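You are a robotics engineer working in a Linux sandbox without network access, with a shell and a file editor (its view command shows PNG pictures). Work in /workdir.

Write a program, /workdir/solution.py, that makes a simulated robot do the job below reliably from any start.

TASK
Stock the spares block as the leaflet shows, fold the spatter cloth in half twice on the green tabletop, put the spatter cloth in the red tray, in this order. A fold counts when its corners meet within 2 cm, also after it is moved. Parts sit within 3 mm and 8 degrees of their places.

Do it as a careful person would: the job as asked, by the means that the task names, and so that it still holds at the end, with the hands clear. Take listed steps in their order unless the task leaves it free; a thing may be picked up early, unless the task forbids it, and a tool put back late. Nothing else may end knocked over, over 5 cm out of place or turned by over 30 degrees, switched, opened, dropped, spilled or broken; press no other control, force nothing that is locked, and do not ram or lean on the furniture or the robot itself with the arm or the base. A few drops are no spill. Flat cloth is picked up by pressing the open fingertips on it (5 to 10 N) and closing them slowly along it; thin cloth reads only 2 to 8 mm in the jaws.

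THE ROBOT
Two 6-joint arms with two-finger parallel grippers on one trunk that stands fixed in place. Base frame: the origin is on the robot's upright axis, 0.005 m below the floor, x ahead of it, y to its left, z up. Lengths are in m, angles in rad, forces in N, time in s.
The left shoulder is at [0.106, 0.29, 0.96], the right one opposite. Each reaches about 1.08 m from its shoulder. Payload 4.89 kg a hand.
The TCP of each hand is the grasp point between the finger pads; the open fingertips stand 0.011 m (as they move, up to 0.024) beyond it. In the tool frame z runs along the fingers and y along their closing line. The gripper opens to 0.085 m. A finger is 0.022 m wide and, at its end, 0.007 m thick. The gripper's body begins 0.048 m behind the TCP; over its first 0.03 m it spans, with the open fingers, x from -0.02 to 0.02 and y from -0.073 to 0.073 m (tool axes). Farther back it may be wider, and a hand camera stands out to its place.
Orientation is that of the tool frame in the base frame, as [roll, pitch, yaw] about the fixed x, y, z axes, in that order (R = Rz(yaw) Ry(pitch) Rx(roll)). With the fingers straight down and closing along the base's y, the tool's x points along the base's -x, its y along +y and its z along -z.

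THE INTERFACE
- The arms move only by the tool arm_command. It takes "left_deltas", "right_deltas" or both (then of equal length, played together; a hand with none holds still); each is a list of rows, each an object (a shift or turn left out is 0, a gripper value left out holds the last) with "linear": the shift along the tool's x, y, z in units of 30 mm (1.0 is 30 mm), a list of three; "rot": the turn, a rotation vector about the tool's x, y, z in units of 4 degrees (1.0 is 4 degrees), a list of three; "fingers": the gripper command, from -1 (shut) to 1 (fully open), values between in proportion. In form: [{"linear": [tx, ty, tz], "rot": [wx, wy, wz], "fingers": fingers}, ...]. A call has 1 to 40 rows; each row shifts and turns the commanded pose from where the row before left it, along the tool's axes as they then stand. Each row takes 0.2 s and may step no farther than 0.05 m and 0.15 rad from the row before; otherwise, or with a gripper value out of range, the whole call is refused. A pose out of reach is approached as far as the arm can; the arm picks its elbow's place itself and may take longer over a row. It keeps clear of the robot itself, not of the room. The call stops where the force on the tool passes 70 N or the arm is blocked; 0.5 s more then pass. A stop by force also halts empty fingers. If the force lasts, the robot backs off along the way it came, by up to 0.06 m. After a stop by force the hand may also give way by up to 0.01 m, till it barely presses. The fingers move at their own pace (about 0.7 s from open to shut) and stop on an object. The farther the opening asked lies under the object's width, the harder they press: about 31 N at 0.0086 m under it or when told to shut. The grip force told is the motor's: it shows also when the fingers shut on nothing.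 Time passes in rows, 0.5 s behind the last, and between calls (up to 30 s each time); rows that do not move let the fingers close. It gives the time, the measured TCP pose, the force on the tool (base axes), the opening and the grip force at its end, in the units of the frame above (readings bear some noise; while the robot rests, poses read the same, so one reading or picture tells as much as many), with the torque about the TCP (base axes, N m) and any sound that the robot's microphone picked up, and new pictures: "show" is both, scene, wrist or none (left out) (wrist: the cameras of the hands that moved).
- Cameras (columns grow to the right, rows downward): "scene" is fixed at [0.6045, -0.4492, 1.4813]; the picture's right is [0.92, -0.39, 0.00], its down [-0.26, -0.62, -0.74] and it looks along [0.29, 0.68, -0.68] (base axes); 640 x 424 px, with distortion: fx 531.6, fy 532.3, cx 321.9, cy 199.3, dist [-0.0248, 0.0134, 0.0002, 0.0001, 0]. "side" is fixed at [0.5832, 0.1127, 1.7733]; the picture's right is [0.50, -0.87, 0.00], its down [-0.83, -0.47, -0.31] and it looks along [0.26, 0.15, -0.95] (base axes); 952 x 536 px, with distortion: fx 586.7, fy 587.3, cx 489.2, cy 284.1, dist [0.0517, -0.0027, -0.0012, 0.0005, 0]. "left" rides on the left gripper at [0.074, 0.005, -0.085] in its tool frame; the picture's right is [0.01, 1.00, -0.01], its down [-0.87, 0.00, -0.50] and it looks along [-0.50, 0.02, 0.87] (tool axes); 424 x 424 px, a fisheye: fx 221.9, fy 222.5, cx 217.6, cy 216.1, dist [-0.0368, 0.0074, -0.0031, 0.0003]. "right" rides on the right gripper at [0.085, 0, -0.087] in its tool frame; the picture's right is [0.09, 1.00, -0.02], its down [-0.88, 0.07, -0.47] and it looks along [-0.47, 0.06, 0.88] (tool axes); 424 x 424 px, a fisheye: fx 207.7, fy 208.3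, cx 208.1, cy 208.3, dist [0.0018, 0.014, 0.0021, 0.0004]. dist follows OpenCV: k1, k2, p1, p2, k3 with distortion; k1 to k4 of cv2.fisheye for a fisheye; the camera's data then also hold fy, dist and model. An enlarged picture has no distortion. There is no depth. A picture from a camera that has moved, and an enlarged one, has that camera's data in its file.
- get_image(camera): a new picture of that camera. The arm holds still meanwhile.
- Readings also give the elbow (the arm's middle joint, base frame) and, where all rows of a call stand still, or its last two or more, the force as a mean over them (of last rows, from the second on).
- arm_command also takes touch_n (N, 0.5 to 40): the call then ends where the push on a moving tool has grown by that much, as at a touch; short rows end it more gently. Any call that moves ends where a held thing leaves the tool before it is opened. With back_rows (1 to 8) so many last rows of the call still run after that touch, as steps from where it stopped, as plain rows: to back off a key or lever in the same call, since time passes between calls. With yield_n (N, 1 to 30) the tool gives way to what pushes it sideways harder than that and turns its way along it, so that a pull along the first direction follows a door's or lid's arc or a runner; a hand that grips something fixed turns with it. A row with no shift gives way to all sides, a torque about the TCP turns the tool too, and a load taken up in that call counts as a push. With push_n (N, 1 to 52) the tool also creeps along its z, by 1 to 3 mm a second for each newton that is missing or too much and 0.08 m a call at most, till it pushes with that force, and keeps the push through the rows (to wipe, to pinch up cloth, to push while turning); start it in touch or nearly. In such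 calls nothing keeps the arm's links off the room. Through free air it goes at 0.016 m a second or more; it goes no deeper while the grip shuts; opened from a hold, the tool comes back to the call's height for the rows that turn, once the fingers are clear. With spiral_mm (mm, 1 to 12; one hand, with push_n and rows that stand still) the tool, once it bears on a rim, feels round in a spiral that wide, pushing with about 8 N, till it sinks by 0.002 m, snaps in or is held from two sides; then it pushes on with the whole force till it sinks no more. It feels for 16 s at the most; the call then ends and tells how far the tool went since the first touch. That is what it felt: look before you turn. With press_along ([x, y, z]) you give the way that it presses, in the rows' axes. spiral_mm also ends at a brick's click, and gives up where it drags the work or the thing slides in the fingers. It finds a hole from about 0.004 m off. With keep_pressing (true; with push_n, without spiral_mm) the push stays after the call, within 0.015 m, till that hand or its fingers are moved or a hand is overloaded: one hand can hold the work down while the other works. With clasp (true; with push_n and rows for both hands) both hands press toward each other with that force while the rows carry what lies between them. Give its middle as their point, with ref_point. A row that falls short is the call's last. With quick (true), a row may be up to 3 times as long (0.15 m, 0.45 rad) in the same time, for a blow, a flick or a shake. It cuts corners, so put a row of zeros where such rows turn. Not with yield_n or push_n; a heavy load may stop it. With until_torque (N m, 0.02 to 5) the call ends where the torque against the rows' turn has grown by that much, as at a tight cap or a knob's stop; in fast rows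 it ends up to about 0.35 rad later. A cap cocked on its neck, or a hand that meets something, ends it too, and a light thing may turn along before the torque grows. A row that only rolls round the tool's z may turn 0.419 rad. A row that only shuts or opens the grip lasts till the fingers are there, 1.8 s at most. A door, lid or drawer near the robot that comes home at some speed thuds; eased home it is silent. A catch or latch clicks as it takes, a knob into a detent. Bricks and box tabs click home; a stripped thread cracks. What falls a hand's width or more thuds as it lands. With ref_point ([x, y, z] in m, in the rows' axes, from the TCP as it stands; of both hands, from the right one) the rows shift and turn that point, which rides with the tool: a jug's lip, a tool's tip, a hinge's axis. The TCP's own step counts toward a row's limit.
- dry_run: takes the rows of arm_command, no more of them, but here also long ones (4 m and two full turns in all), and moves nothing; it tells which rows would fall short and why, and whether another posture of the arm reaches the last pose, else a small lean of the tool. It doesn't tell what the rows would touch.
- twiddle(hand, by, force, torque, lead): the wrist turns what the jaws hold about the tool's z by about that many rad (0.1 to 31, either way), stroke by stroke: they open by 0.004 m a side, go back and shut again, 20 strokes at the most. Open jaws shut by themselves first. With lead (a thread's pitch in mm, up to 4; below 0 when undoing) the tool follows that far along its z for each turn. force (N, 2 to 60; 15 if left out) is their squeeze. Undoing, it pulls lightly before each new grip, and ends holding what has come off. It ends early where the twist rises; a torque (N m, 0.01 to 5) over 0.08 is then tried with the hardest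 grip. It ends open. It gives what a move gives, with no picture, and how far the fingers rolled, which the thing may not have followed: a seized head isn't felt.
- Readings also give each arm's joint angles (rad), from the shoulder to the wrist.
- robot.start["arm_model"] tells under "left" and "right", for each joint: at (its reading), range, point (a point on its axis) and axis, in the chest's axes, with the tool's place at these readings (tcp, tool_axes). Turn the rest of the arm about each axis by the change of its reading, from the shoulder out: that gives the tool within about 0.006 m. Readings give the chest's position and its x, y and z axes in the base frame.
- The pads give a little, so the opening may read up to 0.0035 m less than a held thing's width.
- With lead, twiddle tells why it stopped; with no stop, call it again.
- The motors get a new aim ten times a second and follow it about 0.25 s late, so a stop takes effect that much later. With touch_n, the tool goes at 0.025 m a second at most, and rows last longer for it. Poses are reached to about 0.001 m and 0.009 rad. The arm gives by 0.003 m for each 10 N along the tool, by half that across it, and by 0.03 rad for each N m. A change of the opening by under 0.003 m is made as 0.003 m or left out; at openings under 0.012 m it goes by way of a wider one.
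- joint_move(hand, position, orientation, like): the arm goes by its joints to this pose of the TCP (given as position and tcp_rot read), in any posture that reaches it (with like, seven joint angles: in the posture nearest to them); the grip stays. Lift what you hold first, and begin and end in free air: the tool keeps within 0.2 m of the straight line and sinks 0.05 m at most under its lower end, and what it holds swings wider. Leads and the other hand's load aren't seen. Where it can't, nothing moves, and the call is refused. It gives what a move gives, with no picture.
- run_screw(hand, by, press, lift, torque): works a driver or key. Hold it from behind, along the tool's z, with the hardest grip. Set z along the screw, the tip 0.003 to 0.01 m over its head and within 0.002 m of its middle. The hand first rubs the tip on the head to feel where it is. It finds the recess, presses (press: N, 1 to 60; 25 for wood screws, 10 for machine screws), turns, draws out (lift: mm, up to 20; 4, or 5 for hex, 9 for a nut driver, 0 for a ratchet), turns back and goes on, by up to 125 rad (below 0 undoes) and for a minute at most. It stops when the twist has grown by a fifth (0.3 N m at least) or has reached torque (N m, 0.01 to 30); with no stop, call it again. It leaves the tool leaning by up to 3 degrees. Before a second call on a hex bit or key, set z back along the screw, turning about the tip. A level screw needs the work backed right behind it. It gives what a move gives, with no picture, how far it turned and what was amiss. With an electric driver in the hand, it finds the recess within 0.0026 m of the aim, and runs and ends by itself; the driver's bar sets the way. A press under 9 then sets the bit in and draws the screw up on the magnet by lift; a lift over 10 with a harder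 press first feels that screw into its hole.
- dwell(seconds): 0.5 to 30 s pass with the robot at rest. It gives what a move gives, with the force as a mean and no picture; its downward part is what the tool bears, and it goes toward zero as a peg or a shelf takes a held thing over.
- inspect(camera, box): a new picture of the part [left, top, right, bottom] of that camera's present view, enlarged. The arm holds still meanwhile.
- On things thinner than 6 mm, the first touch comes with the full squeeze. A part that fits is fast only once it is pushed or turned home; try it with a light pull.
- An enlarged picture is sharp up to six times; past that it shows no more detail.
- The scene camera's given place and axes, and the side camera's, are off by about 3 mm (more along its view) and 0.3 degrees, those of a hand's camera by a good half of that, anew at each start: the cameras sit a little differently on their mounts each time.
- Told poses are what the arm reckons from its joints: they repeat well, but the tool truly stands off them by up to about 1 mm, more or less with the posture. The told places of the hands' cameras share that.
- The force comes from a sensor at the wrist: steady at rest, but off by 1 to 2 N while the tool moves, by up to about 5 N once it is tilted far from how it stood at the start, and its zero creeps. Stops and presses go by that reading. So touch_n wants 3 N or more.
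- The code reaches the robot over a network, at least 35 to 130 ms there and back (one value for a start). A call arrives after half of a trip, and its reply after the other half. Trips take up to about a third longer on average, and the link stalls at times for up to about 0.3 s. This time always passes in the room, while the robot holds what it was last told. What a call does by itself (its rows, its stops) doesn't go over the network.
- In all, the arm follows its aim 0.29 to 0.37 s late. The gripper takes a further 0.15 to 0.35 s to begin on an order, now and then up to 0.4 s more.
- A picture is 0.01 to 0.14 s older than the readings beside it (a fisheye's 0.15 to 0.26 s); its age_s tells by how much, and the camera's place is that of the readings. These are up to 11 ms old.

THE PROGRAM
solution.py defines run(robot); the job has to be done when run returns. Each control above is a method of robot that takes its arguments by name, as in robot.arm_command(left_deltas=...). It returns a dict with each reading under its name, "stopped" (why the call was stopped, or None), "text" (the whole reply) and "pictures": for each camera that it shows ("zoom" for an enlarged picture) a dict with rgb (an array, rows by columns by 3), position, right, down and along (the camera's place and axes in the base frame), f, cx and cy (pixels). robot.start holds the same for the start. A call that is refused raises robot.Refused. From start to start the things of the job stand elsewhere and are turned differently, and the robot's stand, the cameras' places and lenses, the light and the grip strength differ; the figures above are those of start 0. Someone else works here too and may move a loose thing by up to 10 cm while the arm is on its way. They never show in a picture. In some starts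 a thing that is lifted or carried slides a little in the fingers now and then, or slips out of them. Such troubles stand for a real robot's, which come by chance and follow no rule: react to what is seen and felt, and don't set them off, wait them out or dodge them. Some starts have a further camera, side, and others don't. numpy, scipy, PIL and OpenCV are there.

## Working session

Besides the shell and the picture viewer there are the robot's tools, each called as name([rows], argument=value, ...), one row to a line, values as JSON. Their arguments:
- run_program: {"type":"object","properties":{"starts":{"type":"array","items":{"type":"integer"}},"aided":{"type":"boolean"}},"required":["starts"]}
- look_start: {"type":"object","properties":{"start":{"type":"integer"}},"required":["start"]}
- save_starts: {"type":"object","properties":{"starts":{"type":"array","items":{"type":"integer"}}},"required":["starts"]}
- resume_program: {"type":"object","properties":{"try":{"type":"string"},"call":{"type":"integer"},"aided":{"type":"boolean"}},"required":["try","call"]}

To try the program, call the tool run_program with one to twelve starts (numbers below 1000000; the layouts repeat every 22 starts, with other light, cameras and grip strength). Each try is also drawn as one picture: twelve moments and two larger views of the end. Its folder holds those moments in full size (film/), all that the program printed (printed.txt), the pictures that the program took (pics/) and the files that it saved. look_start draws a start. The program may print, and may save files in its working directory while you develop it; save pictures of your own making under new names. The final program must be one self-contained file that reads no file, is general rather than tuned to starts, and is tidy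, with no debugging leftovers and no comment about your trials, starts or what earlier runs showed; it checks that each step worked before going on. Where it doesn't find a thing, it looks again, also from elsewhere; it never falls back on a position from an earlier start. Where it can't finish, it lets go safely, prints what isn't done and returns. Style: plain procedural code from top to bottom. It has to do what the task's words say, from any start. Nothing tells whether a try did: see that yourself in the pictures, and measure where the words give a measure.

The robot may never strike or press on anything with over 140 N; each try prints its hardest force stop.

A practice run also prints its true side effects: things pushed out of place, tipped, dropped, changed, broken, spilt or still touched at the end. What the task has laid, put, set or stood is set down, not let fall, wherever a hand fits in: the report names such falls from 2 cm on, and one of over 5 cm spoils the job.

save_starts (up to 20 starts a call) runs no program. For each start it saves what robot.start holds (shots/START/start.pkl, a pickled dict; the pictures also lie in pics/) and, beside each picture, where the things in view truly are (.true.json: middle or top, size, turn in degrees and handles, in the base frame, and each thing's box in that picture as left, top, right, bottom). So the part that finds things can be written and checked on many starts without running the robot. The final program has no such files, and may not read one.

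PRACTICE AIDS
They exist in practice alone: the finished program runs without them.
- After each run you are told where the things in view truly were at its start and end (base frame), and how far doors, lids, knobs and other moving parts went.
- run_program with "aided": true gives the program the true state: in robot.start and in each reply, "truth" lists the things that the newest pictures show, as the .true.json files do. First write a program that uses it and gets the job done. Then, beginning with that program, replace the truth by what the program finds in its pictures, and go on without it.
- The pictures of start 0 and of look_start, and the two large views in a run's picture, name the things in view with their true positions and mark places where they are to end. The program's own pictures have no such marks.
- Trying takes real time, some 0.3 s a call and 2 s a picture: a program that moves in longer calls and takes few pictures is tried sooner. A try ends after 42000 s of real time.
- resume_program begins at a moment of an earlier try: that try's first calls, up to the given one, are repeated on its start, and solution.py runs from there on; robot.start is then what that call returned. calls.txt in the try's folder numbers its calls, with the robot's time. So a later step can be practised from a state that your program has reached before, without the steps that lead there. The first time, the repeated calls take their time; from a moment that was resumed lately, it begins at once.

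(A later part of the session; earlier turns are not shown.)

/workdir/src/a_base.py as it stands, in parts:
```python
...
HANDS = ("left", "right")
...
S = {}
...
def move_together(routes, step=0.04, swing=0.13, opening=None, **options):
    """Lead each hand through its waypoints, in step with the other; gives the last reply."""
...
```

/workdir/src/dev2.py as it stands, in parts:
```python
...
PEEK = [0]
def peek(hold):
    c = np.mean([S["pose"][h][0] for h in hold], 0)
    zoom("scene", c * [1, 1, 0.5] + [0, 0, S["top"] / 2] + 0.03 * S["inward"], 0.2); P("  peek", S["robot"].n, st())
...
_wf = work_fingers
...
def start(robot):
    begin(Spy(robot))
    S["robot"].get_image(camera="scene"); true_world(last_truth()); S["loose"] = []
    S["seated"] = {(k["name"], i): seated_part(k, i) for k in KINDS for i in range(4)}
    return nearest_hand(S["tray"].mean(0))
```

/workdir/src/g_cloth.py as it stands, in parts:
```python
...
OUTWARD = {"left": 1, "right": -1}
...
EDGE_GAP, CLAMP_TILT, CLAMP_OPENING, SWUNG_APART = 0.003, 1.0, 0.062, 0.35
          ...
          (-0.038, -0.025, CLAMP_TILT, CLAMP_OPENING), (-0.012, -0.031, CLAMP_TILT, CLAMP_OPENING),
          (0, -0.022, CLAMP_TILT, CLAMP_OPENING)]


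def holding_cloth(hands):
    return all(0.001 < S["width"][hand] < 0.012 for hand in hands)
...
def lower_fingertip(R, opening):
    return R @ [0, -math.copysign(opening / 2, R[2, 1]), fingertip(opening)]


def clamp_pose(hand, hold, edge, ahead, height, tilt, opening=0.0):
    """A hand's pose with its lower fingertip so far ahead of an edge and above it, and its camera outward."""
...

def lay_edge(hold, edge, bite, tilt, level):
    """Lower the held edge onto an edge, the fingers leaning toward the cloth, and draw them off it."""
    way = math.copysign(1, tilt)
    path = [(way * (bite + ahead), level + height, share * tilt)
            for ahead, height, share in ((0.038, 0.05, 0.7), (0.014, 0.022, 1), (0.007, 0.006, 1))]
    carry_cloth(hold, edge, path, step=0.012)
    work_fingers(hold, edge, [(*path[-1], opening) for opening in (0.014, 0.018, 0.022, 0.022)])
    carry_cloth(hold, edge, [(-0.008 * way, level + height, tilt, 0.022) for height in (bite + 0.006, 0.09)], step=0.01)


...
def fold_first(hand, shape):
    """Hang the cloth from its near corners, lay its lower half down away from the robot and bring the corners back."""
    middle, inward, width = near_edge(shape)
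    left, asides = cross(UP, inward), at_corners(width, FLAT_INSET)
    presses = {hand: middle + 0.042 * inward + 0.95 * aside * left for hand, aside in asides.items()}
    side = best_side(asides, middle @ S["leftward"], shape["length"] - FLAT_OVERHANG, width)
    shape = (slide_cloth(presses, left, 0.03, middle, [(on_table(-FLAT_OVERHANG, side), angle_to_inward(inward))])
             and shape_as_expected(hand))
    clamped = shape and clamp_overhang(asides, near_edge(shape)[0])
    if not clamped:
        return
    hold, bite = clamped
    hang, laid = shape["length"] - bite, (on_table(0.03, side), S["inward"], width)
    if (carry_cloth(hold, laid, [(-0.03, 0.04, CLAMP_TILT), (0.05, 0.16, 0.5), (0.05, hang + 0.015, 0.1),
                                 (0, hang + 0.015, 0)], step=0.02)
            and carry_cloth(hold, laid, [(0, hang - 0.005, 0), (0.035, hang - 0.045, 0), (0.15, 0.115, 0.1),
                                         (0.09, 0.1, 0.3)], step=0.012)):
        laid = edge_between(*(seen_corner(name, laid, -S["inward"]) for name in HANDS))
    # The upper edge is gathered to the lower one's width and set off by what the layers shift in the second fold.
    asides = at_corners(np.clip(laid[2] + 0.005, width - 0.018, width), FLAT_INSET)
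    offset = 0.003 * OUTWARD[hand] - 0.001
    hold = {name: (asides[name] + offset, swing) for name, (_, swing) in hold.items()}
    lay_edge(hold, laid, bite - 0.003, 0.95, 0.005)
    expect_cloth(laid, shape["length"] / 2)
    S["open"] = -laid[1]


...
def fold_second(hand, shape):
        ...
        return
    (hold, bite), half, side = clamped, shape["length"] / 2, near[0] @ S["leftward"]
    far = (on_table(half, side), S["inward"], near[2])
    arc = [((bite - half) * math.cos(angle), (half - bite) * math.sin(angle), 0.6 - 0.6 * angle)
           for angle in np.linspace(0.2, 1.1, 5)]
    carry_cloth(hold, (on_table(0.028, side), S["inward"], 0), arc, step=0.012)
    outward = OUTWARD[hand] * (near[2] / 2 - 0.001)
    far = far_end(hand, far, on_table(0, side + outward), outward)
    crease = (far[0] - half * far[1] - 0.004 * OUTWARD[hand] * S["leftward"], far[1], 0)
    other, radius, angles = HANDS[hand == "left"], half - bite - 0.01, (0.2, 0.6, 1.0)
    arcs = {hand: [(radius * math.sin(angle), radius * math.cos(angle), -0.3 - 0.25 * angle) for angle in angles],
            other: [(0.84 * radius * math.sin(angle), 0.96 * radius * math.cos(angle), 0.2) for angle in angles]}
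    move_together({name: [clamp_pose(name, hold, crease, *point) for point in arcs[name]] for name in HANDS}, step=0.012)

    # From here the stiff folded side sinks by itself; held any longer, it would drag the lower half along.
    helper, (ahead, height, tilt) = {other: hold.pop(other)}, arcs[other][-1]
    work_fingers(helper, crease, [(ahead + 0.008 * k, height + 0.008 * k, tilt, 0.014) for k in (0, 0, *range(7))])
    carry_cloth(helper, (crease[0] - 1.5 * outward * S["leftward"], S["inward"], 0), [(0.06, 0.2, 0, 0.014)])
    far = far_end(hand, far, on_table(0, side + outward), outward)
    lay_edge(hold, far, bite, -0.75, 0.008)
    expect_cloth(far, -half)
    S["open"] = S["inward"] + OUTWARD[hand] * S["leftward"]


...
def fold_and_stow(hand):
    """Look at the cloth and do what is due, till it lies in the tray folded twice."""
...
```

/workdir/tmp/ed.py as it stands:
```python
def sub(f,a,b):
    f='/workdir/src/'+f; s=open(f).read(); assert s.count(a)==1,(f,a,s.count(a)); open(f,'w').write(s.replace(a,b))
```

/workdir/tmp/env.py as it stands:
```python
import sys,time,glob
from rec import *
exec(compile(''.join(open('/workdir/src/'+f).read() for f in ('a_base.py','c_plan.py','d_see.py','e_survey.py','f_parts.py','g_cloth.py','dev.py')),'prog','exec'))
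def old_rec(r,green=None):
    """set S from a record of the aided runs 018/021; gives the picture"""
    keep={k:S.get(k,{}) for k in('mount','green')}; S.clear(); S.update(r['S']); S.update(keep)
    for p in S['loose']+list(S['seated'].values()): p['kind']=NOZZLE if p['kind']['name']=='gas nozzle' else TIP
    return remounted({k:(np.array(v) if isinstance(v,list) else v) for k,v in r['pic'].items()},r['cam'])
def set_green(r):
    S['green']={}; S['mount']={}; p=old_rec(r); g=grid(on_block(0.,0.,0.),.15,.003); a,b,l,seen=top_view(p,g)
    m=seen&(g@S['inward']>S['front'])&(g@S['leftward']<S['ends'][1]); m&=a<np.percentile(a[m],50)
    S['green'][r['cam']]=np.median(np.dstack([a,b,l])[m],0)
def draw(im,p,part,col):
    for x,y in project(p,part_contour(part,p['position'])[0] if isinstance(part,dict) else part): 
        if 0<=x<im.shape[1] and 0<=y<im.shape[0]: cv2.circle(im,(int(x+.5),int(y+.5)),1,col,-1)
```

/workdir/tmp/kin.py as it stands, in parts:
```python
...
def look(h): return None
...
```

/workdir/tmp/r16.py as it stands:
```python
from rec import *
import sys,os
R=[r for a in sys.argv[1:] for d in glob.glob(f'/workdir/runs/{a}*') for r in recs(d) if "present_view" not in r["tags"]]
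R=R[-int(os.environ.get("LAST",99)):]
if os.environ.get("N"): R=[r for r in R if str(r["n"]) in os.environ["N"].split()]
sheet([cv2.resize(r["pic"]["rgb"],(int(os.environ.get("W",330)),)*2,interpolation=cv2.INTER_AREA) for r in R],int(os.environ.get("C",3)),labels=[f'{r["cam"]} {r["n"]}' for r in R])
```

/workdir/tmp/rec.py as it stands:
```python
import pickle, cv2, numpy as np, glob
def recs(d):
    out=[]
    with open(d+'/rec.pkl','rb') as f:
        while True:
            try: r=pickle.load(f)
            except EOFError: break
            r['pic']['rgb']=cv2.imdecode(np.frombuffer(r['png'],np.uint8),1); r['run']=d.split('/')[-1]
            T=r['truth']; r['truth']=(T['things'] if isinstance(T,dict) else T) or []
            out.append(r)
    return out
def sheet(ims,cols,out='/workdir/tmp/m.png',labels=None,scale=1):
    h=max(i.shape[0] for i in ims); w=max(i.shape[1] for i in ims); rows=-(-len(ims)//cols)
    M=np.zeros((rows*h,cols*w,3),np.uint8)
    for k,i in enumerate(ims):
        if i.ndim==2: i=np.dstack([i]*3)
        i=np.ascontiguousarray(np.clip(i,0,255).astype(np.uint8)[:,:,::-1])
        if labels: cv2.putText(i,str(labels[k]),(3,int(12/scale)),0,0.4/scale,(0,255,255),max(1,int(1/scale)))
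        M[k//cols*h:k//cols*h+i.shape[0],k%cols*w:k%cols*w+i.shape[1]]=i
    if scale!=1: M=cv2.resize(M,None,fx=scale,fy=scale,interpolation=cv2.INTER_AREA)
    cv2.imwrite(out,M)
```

View /workdir/tmp/m.png

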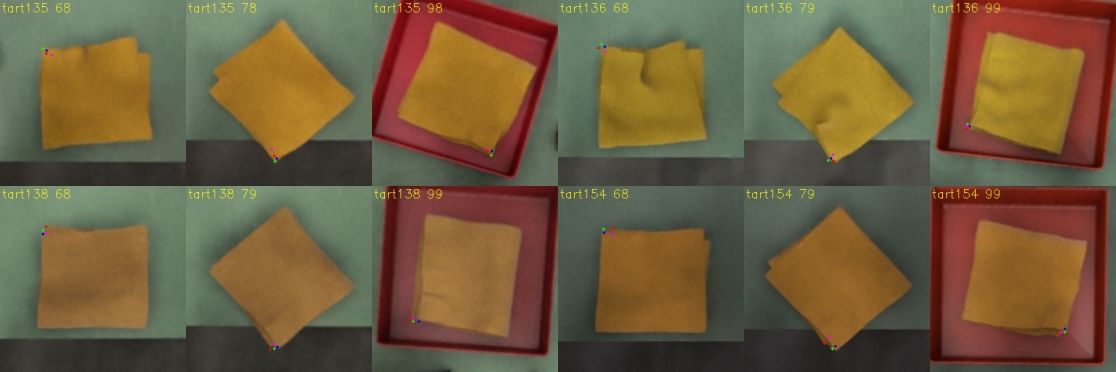

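```bash
cd /workdir/tmp && cat > s8.py <<'E'
# hem side geometry in fold 2
exec(open('/workdir/tmp/env.py').read())
import re,ast
for d in sys.argv[1:]:
    R=[r for r in recs(d)]
    P_=[r for r in R if "fold_second" in r["tags"] and "peek" in r["tags"]]
    if not P_: continue
    B=[r for r in R if "fold_second" in r["tags"] and "see_cloth" in r["tags"]][-1]; h=B["cam"]; o_=HANDS[h=="left"]
    E=next(r for r in R if r["n"]>P_[-1]["n"] and "see_cloth" in r["tags"])
    S.update(P_[-1]["S"]); inw,lf,fr,top=S["inward"],S["leftward"],S["front"],S["top"]
    rel=lambda c:np.c_[c@inw-fr,c@lf*OUTWARD[h],c[:,2]-top]*1000
    C=lambda r,key="corners":rel(np.array([t for t in r["truth"] if t["name"]=="spatter cloth"][0][key]))
    ex=lambda O,a,b:O[np.argmax(O[:,0]*a+O[:,1]*b)]
    f=lambda v:",".join("%d"%x for x in np.round(v))
    def tip(r,hh): q,Rr=r["S"]["pose"][hh]; return rel((q+lower_fingertip(Rr,0))[None])[0]
    b=C(B); s=d[-7:]+f' {h[0]} near open {ex(b,-1,1)[0]:.0f} hem {ex(b,-1,-1)[0]:.0f} far open {ex(b,1,1)[0]:.0f} hem {ex(b,1,-1)[0]:.0f}'
    for r in P_[:2]:
        c=C(r); fo,fh=ex(c,1,1),ex(c,1,-1); s+=f' | far {fo[0]:.0f} {fh[0]:.0f} tip {f(tip(r,h)-fo*[1,1,0])} help {f(tip(r,o_)-fh*[1,1,0])}'
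    e=C(E); s+=f' | crease {ex(e,-1,1)[0]-fo[0]:.0f} {ex(e,-1,-1)[0]-fh[0]:.0f}'
    print(s)
E
python s8.py ../runs/064_* ../runs/066_*
```

```text
tart130 r near open -19 hem -20 far open 253 hem 253 | far 153 147 tip -183,-15,112 help -177,27,110 | far 153 147 tip -45,-22,60 help -57,22,60 | crease -133 -136
tart146 r near open -26 hem -22 far open 247 hem 248 | far 158 155 tip -185,-17,104 help -182,30,104 | far 158 155 tip -50,-23,57 help -61,27,57 | crease -136 -137
tart153 r near open -23 hem -18 far open 247 hem 247 | far 153 153 tip -180,-26,108 help -180,18,109 | far 153 153 tip -46,-26,57 help -56,20,59 | crease -134 -131
tart154 l near open -21 hem -22 far open 255 hem 250 | far 156 150 tip -186,-15,112 help -179,18,112 | far 158 150 tip -48,-21,60 help -57,15,59 | crease -139 -135
tart163 r near open -22 hem -21 far open 249 hem 252 | far 153 152 tip -183,-22,109 help -181,23,110 | far 153 152 tip -44,-21,60 help -57,21,60 | crease -133 -136
tart164 r near open -28 hem -23 far open 247 hem 251 | far 153 154 tip -179,-20,106 help -181,30,107 | far 153 154 tip -51,-24,56 help -64,26,58 | crease -134 -139
tart135 l near open -23 hem -16 far open 248 hem 254 | far 153 152 tip -181,-23,109 help -180,15,111 | far 153 152 tip -37,-29,60 help -54,11,60 | crease -132 -120
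tart136 l near open -24 hem -15 far open 252 hem 254 | far 152 155 tip -182,-30,111 help -185,12,113 | far 152 155 tip -44,-30,62 help -57,12,61 | crease -136 -125
tart138 l near open -19 hem -20 far open 257 hem 253 | far 157 149 tip -186,-14,112 help -179,25,111 | far 156 150 tip -42,-28,63 help -58,14,60 | crease -138 -135
tart154 l near open -19 hem -18 far open 258 hem 253 | far 155 140 tip -185,-2,115 help -171,31,116 | far 156 140 tip -41,-19,64 help -53,17,63 | crease -140 -125
```

```bash
cd /workdir && cat > src/x24.py <<'E'
def work_fingers(hold, edge, path):
    if len(path) == 9 and path[0][3] == 0.014:
        h = list(hold)[0]
        for part in (path[:3], path[3:5], path[5:7], path[7:]):
            peek(HANDS); look(h); _wf(hold, edge, part)
        peek(HANDS); look(h)
    else: _wf(hold, edge, path)
def carry_to_tray(hand, shape): raise RuntimeError("enough")
def run(robot):
    PEEK[0] = 0
    try: fold_and_stow(start(robot))
    except RuntimeError as e: print("FAILED", e)
E
./mk dev2 x24
```

```text
(no output)
```

run_program(starts=[136], aided=true)

```text
start 136: the program ran to its end; ended at 157 s after 75 calls; force stops 0; side effects: none; picture: runs/067_start136/film.png
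truly, at the start (base frame, m): spares block middle [0.802, 0.411, 0.761], turned -108.0 degrees; gas nozzle middle [0.691, 0.477, 0.764], turned -157.0 degrees; contact tip middle [0.685, 0.263, 0.743], turned 88.0 degrees; gas nozzle middle [0.735, 0.471, 0.764], turned 104.0 degrees; contact tip middle [0.803, 0.188, 0.743], turned 88.0 degrees; gas nozzle middle [0.693, 0.332, 0.764], turned 106.0 degrees; contact tip middle [0.823, 0.262, 0.743], turned 90.0 degrees; gas nozzle middle [0.673, 0.359, 0.764], turned -139.0 degrees; contact tip middle [0.734, 0.227, 0.743], turned 83.0 degrees; spatter cloth middle [0.855, 0.032, 0.739], its own corners [[0.718, 0.18, 0.738], [0.7, -0.098, 0.74], [0.993, -0.101, 0.738], [1.005, 0.14, 0.738]], 97% lying open; green tabletop top [0.924, -0.36, 0.738], turned -95.0 degrees; red tray top [0.995, 0.284, 0.741], turned -102.0 degrees; flanged bronze bush middle [0.579, 0.802, 0.751], turned -16.0 degrees; jig star knob middle [0.449, 0.799, 0.749], turned 146.0 degrees; flanged bronze bush middle [0.655, 0.808, 0.751], turned 33.0 degrees; spacer sleeve middle [0.482, 0.856, 0.754], turned -5.0 degrees
truly, at the end (base frame, m): spares block middle [0.802, 0.411, 0.761], turned -108.0 degrees; gas nozzle middle [0.691, 0.477, 0.764], turned -157.0 degrees; contact tip middle [0.685, 0.263, 0.743], turned 88.0 degrees; gas nozzle middle [0.735, 0.471, 0.764], turned 104.0 degrees; contact tip middle [0.803, 0.188, 0.743], turned 88.0 degrees; gas nozzle middle [0.693, 0.332, 0.764], turned 106.0 degrees; contact tip middle [0.823, 0.262, 0.743], turned 90.0 degrees; gas nozzle middle [0.673, 0.359, 0.764], turned -139.0 degrees; contact tip middle [0.734, 0.227, 0.743], turned 83.0 degrees; spatter cloth middle [0.705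, 0.039, 0.742], its own corners [[0.772, 0.101, 0.74], [0.78, 0.097, 0.74], [0.777, 0.093, 0.742], [0.764, 0.095, 0.738]], 26% lying open; green tabletop top [0.924, -0.36, 0.738], turned -95.0 degrees; red tray top [0.995, 0.284, 0.741], turned -102.0 degrees; red tray middle [0.995, 0.284, 0.755], turned -102.0 degrees; blue work t-shirt middle [0.739, -0.373, 0.76], its own corners (two of the hem, then the upper outer ends) [[0.831, -0.183, 0.739], [0.742, -0.315, 0.739], [0.851, -0.417, 0.75], [0.826, -0.254, 0.753]], the middle of its top edge [0.739, -0.536, 0.778], 23% lying open
FAILED enough
```

```bash
cd /workdir/tmp && LAST=12 W=300 C=4 python r16.py 067_start136
```

```text
(no output)
```

View /workdir/tmp/m.png

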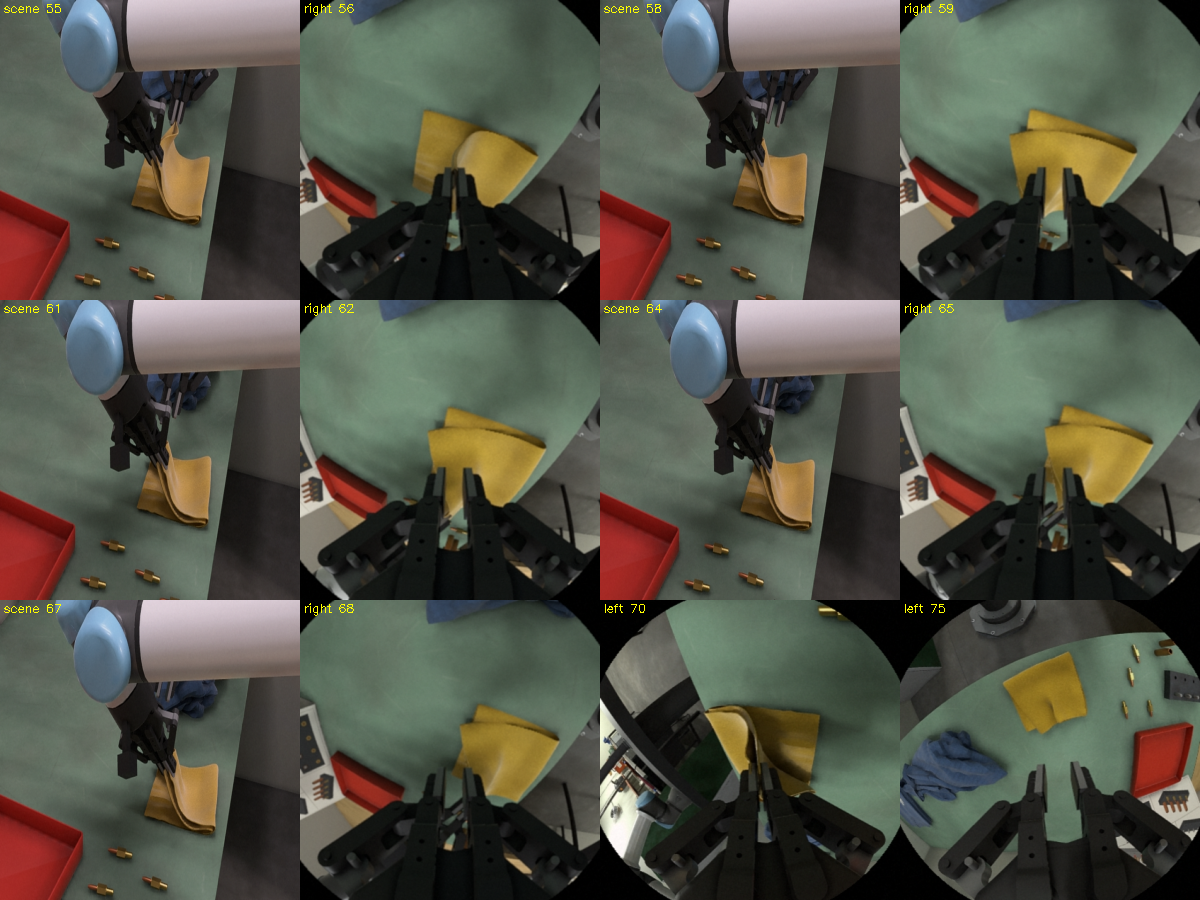

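```bash
cd /workdir/tmp && cp ../src/g_cloth.py g_cloth_066.py && python - <<'E'
from ed import sub
sub('g_cloth.py','''    crease = (far[0] - half * far[1] - 0.004 * OUTWARD[hand] * S["leftward"], far[1], 0)
    other, radius, angles = HANDS[hand == "left"], half - bite - 0.01, (0.2, 0.6, 1.0)
    arcs = {hand: [(radius * math.sin(angle), radius * math.cos(angle), -0.3 - 0.25 * angle) for angle in angles],
            other: [(0.84 * radius * math.sin(angle), 0.96 * radius * math.cos(angle), 0.2) for angle in angles]}
    move_together({name: [clamp_pose(name, hold, crease, *point) for point in arcs[name]] for name in HANDS}, step=0.012)
''','''    other, crease, radius = HANDS[hand == "left"], (far[0] - half * far[1], far[1], 0), half - bite - 0.011
    arcs = {hand: [(radius * math.sin(angle), radius * math.cos(angle), -0.3 - 0.25 * angle) for angle in (0.2, 0.7, 1.25)],
            other: [(0.84 * radius * math.sin(angle), 0.91 * radius * math.cos(angle), 0.2) for angle in (0.2, 0.6, 1.0)]}
    slack = {**hold, hand: (hold[hand][0] - 0.009 * OUTWARD[hand], hold[hand][1])}
    move_together({name: [clamp_pose(name, slack, crease, *point) for point in arcs[name]] for name in HANDS}, step=0.012)
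''')
sub('g_cloth.py','''def lay_edge(hold, edge, bite, tilt, level):''','''def lay_edge(hold, edge, bite, tilt, level, approach=LANDING):''')
sub('g_cloth.py','''    path = [(way * (bite + ahead), level + height, share * tilt)
            for ahead, height, share in ((0.038, 0.05, 0.7), (0.014, 0.022, 1), (0.007, 0.006, 1))]
''','''    path = [(way * (bite + ahead), level + height, share * tilt) for ahead, height, share in approach]
''')
sub('g_cloth.py','''          (0, -0.022, CLAMP_TILT, CLAMP_OPENING)]
''','''          (0, -0.022, CLAMP_TILT, CLAMP_OPENING)]
# A held edge's way down to its place, as (distance short of it, height, share of the last lean).
LANDING = [(0.038, 0.05, 0.7), (0.014, 0.022, 1), (0.007, 0.006, 1)]
''')
sub('g_cloth.py',"lay_edge(hold, far, bite, -0.75, 0.008)","lay_edge(hold, far, bite, -0.75, 0.008, LANDING[1:])")
E
cd .. && ./mk dev2 xc
```

```text
(no output)
```

run_program(starts=[154,135,136,138], aided=true)

```text
start 154: the program ran to its end; ended at 219 s after 100 calls; force stops 0; side effects: none; picture: runs/068_start154/film.png
truly, at the start (base frame, m): spares block middle [0.783, 0.428, 0.768], turned -89.0 degrees; gas nozzle middle [0.697, 0.427, 0.77], turned 29.0 degrees; contact tip middle [0.712, 0.316, 0.751], turned 72.0 degrees; gas nozzle middle [0.663, 0.437, 0.77], turned 27.0 degrees; contact tip middle [0.703, 0.269, 0.751], turned 111.0 degrees; gas nozzle middle [0.666, 0.379, 0.77], turned 136.0 degrees; contact tip middle [0.897, 0.223, 0.751], turned 66.0 degrees; gas nozzle middle [0.701, 0.361, 0.77], turned 2.0 degrees; contact tip middle [0.778, 0.238, 0.751], turned 54.0 degrees; spatter cloth middle [0.795, 0.078, 0.746], its own corners [[0.662, 0.23, 0.746], [0.636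, -0.047, 0.747], [0.929, -0.059, 0.746], [0.948, 0.185, 0.746]], 96% lying open; green tabletop top [0.943, -0.329, 0.745], turned -93.0 degrees; red tray top [0.978, 0.371, 0.749], turned -94.0 degrees; black paint tin middle [0.504, 0.686, 0.805], turned 22.0 degrees; water bottle middle [0.869, 0.695, 0.881], turned -29.0 degrees; flanged bronze bush middle [0.641, 0.8, 0.757], turned 42.0 degrees
truly, at the end (base frame, m): spares block middle [0.783, 0.428, 0.768], turned -89.0 degrees; gas nozzle middle [0.697, 0.427, 0.77], turned 29.0 degrees; contact tip middle [0.712, 0.316, 0.751], turned 72.0 degrees; gas nozzle middle [0.663, 0.437, 0.77], turned 27.0 degrees; contact tip middle [0.703, 0.269, 0.751], turned 111.0 degrees; gas nozzle middle [0.666, 0.379, 0.77], turned 136.0 degrees; contact tip middle [0.897, 0.223, 0.751], turned 66.0 degrees; gas nozzle middle [0.701, 0.361, 0.77], turned 2.0 degrees; contact tip middle [0.778, 0.238, 0.751], turned 54.0 degrees; spatter cloth middle [0.977, 0.361, 0.753], its own corners [[0.898, 0.31, 0.751], [0.905, 0.31, 0.753], [0.908, 0.312, 0.755], [0.903, 0.31, 0.75]], 26% lying open; green tabletop top [0.943, -0.329, 0.745], turned -93.0 degrees; red tray top [0.978, 0.371, 0.749], turned -94.0 degrees; black paint tin middle [0.504, 0.686, 0.805], turned 22.0 degrees

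start 135: the program ran to its end; ended at 221 s after 100 calls; force stops 0; side effects: none; picture: runs/068_start135/film.png
truly, at the start (base frame, m): spares block middle [0.808, 0.37, 0.766], turned -88.0 degrees; gas nozzle middle [0.734, 0.411, 0.769], turned -30.0 degrees; contact tip middle [0.747, 0.266, 0.75], turned 69.0 degrees; gas nozzle middle [0.728, 0.49, 0.769], turned -54.0 degrees; contact tip middle [0.697, 0.226, 0.75], turned 79.0 degrees; gas nozzle middle [0.744, 0.35, 0.769], turned -34.0 degrees; contact tip middle [0.792, 0.183, 0.75], turned 87.0 degrees; gas nozzle middle [0.682, 0.306, 0.769], turned -128.0 degrees; contact tip middle [0.913, 0.191, 0.75], turned 83.0 degrees; spatter cloth middle [0.88, 0.034, 0.745], its own corners [[0.741, 0.181, 0.745], [0.726, -0.097, 0.746], [1.019, -0.097, 0.745], [1.028, 0.147, 0.745]], 97% lying open; green tabletop top [0.934, -0.369, 0.744], turned -96.0 degrees; red tray top [0.994, 0.322, 0.748], turned -112.0 degrees; water bottle middle [0.57, 0.681, 0.88], turned 150.0 degrees; blue work t-shirt middle [0.749, -0.38, 0.766], its own corners (two of the hem, then the upper outer ends) [[0.843, -0.191, 0.745], [0.752, -0.323, 0.745], [0.86, -0.426, 0.756], [0.837, -0.263, 0.76]], the middle of its top edge [0.747, -0.543, 0.785], 23% lying open; flanged bronze bush middle [0.649, 0.812, 0.757], turned 3.0 degrees
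truly, at the end (base frame, m): spares block middle [0.808, 0.37, 0.766], turned -88.0 degrees; gas nozzle middle [0.734, 0.411, 0.769], turned -30.0 degrees; contact tip middle [0.747, 0.266, 0.75], turned 69.0 degrees; gas nozzle middle [0.728, 0.49, 0.769], turned -54.0 degrees; contact tip middle [0.697, 0.226, 0.75], turned 79.0 degrees; gas nozzle middle [0.744, 0.35, 0.769], turned -34.0 degrees; contact tip middle [0.792, 0.183, 0.75], turned 87.0 degrees; gas nozzle middle [0.682, 0.306, 0.769], turned -128.0 degrees; contact tip middle [0.913, 0.191, 0.75], turned 83.0 degrees; spatter cloth middle [0.979, 0.307, 0.751], its own corners [[0.896, 0.28, 0.75], [0.894, 0.284, 0.753], [0.903, 0.287, 0.755], [0.898, 0.283, 0.749]], 26% lying open; green tabletop top [0.934, -0.369, 0.744], turned -96.0 degrees; red tray top [0.994, 0.322, 0.748], turned -112.0 degrees; water bottle middle [0.57, 0.681, 0.88], turned 150.0 degrees

start 136: the program ran to its end; ended at 219 s after 99 calls; force stops 0; side effects: none; picture: runs/068_start136/film.png
truly, at the start (base frame, m): spares block middle [0.802, 0.411, 0.761], turned -108.0 degrees; gas nozzle middle [0.691, 0.477, 0.764], turned -157.0 degrees; contact tip middle [0.685, 0.263, 0.743], turned 88.0 degrees; gas nozzle middle [0.735, 0.471, 0.764], turned 104.0 degrees; contact tip middle [0.803, 0.188, 0.743], turned 88.0 degrees; gas nozzle middle [0.693, 0.332, 0.764], turned 106.0 degrees; contact tip middle [0.823, 0.262, 0.743], turned 90.0 degrees; gas nozzle middle [0.673, 0.359, 0.764], turned -139.0 degrees; contact tip middle [0.734, 0.227, 0.743], turned 83.0 degrees; spatter cloth middle [0.855, 0.032, 0.739], its own corners [[0.718, 0.18, 0.738], [0.7, -0.098, 0.74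], [0.993, -0.101, 0.738], [1.005, 0.14, 0.738]], 97% lying open; green tabletop top [0.924, -0.36, 0.738], turned -95.0 degrees; red tray top [0.995, 0.284, 0.741], turned -102.0 degrees; flanged bronze bush middle [0.579, 0.802, 0.751], turned -16.0 degrees; jig star knob middle [0.449, 0.799, 0.749], turned 146.0 degrees; flanged bronze bush middle [0.655, 0.808, 0.751], turned 33.0 degrees; spacer sleeve middle [0.482, 0.856, 0.754], turned -5.0 degrees
truly, at the end (base frame, m): spares block middle [0.802, 0.411, 0.761], turned -108.0 degrees; gas nozzle middle [0.691, 0.477, 0.764], turned -157.0 degrees; contact tip middle [0.685, 0.263, 0.743], turned 88.0 degrees; gas nozzle middle [0.735, 0.471, 0.764], turned 104.0 degrees; contact tip middle [0.803, 0.188, 0.743], turned 88.0 degrees; gas nozzle middle [0.693, 0.332, 0.764], turned 106.0 degrees; contact tip middle [0.823, 0.262, 0.743], turned 90.0 degrees; gas nozzle middle [0.673, 0.359, 0.764], turned -139.0 degrees; contact tip middle [0.734, 0.227, 0.743], turned 83.0 degrees; spatter cloth middle [0.983, 0.292, 0.745], its own corners [[0.941, 0.373, 0.744], [0.94, 0.369, 0.746], [0.945, 0.367, 0.748], [0.945, 0.369, 0.742]], 26% lying open; green tabletop top [0.924, -0.36, 0.738], turned -95.0 degrees; red tray top [0.995, 0.284, 0.741], turned -102.0 degrees

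start 138: the program ran to its end; ended at 214 s after 99 calls; force stops 0; side effects: none; picture: runs/068_start138/film.png
truly, at the start (base frame, m): spares block middle [0.719, 0.531, 0.768], turned -76.0 degrees; gas nozzle middle [0.635, 0.521, 0.77], turned 147.0 degrees; contact tip middle [0.665, 0.384, 0.75], turned 114.0 degrees; gas nozzle middle [0.87, 0.602, 0.77], turned -100.0 degrees; contact tip middle [0.649, 0.324, 0.75], turned 67.0 degrees; gas nozzle middle [0.617, 0.475, 0.77], turned -146.0 degrees; contact tip middle [0.731, 0.386, 0.75], turned 118.0 degrees; gas nozzle middle [0.616, 0.39, 0.77], turned -81.0 degrees; contact tip middle [0.756, 0.336, 0.75], turned 81.0 degrees; spatter cloth middle [0.793, 0.164, 0.745], its own corners [[0.628, 0.281, 0.744], [0.667, 0.005, 0.745], [0.955, 0.063, 0.744], [0.916, 0.305, 0.744]], 97% lying open; green tabletop top [0.963, -0.213, 0.743], turned -87.0 degrees; red tray top [0.918, 0.436, 0.748], turned -91.0 degrees; short steel tube middle [0.455, 0.724, 0.803], turned 104.0 degrees; jig star knob middle [0.358, 0.882, 0.757], turned -128.0 degrees; flanged bronze bush middle [0.506, 0.904, 0.756], turned -25.0 degrees; flanged bronze bush middle [0.564, 0.907, 0.756], turned 12.0 degrees
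truly, at the end (base frame, m): spares block middle [0.719, 0.531, 0.768], turned -76.0 degrees; gas nozzle middle [0.635, 0.521, 0.77], turned 147.0 degrees; contact tip middle [0.665, 0.384, 0.75], turned 114.0 degrees; gas nozzle middle [0.87, 0.602, 0.77], turned -100.0 degrees; contact tip middle [0.649, 0.324, 0.75], turned 67.0 degrees; gas nozzle middle [0.617, 0.475, 0.77], turned -146.0 degrees; contact tip middle [0.731, 0.386, 0.75], turned 118.0 degrees; gas nozzle middle [0.616, 0.39, 0.77], turned -81.0 degrees; contact tip middle [0.756, 0.336, 0.75], turned 81.0 degrees; spatter cloth middle [0.909, 0.435, 0.754], its own corners [[0.86, 0.51, 0.75], [0.857, 0.509, 0.751], [0.853, 0.502, 0.753], [0.856, 0.504, 0.749]], 26% lying open; green tabletop top [0.963, -0.213, 0.743], turned -87.0 degrees; red tray top [0.918, 0.436, 0.748], turned -91.0 degrees
```

```bash
cd /workdir/tmp && python r14.py ../runs/068_* && python s4.py ../runs/068_* && python s8.py ../runs/068_* && SK=4 MX=7 C=6 Z=.62 python r4.py ../runs/068_*
```

```text
068_start135 l F1 -9,4 -8,-3 | 10/9 | F2 4,0 max 13 | 12 | 11 open 0.26 
068_start136 l F1 -9,6 -9,4 | 11/11 | F2 2,2 max 12 | 11 | 8 open 0.26 
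068_start138 l F1 3,6 -1,-2 | 7/4 | F2 1,5 max 11 | 12 | 11 open 0.26 
068_start154 l F1 -2,5 -2,1 | 5/4 | F2 -2,1 max 7 | 9 | 11 open 0.26 
135 l b15 t-0.53/0.16 rel seen: Tf   0,  3 Bf  -2, -8 moved  -1,  1 tip -21,-23 held Tn  12, 21 z14 END Tn   6, -1 Bn   0, -9
136 l b11 t-0.61/0.15 rel seen: Tf   2,  1 Bf  -5, -8 moved   0,  1 tip -18,-24 held Tn  10, 24 z9 END Tn   0,  1 Bn   0, -7
138 l b17 t-0.78/0.17 rel seen: Tf   2, -2 Bf  -8,  1 moved   1,  1 tip -23,-20 held Tn  16, 23 z11 END Tn  -1,  5 Bn  -7,  7
154 l b16 t-0.60/0.20 rel seen: Tf   0, -2 Bf  -6, -4 moved   0,  0 tip -25,-21 held Tn  12, 19 z11 END Tn  -3,  1 Bn  -6,  0
tart135 l near open -22 hem -17 far open 252 hem 253 | far 150 153 tip -179,-27,111 help -183,15,113 | far 150 153 tip -26,-36,36 help -55,17,57 | crease -135 -134
tart136 l near open -19 hem -14 far open 254 hem 255 | far 148 153 tip -179,-35,117 help -184,5,116 | far 148 153 tip -27,-35,38 help -53,12,59 | crease -138 -134
tart138 l near open -20 hem -20 far open 254 hem 253 | far 154 150 tip -182,-20,110 help -178,20,110 | far 156 150 tip -35,-35,35 help -57,15,53 | crease -137 -120
tart154 l near open -19 hem -21 far open 255 hem 251 | far 155 144 tip -185,-8,114 help -174,30,112 | far 156 144 tip -30,-29,36 help -56,21,58 | crease -141 -136
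```

View /workdir/tmp/m.png

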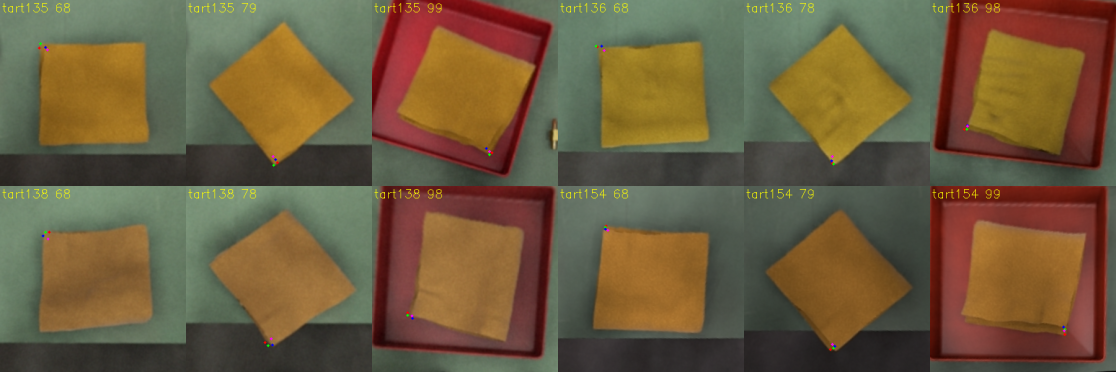

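```bash
cd /workdir/tmp && python - <<'E'
from ed import sub
sub('g_cloth.py',"bite - 0.003, 0.95","bite - 0.0015, 0.95")
E
cd .. && ./mk dev2 xf
```

```text
(no output)
```

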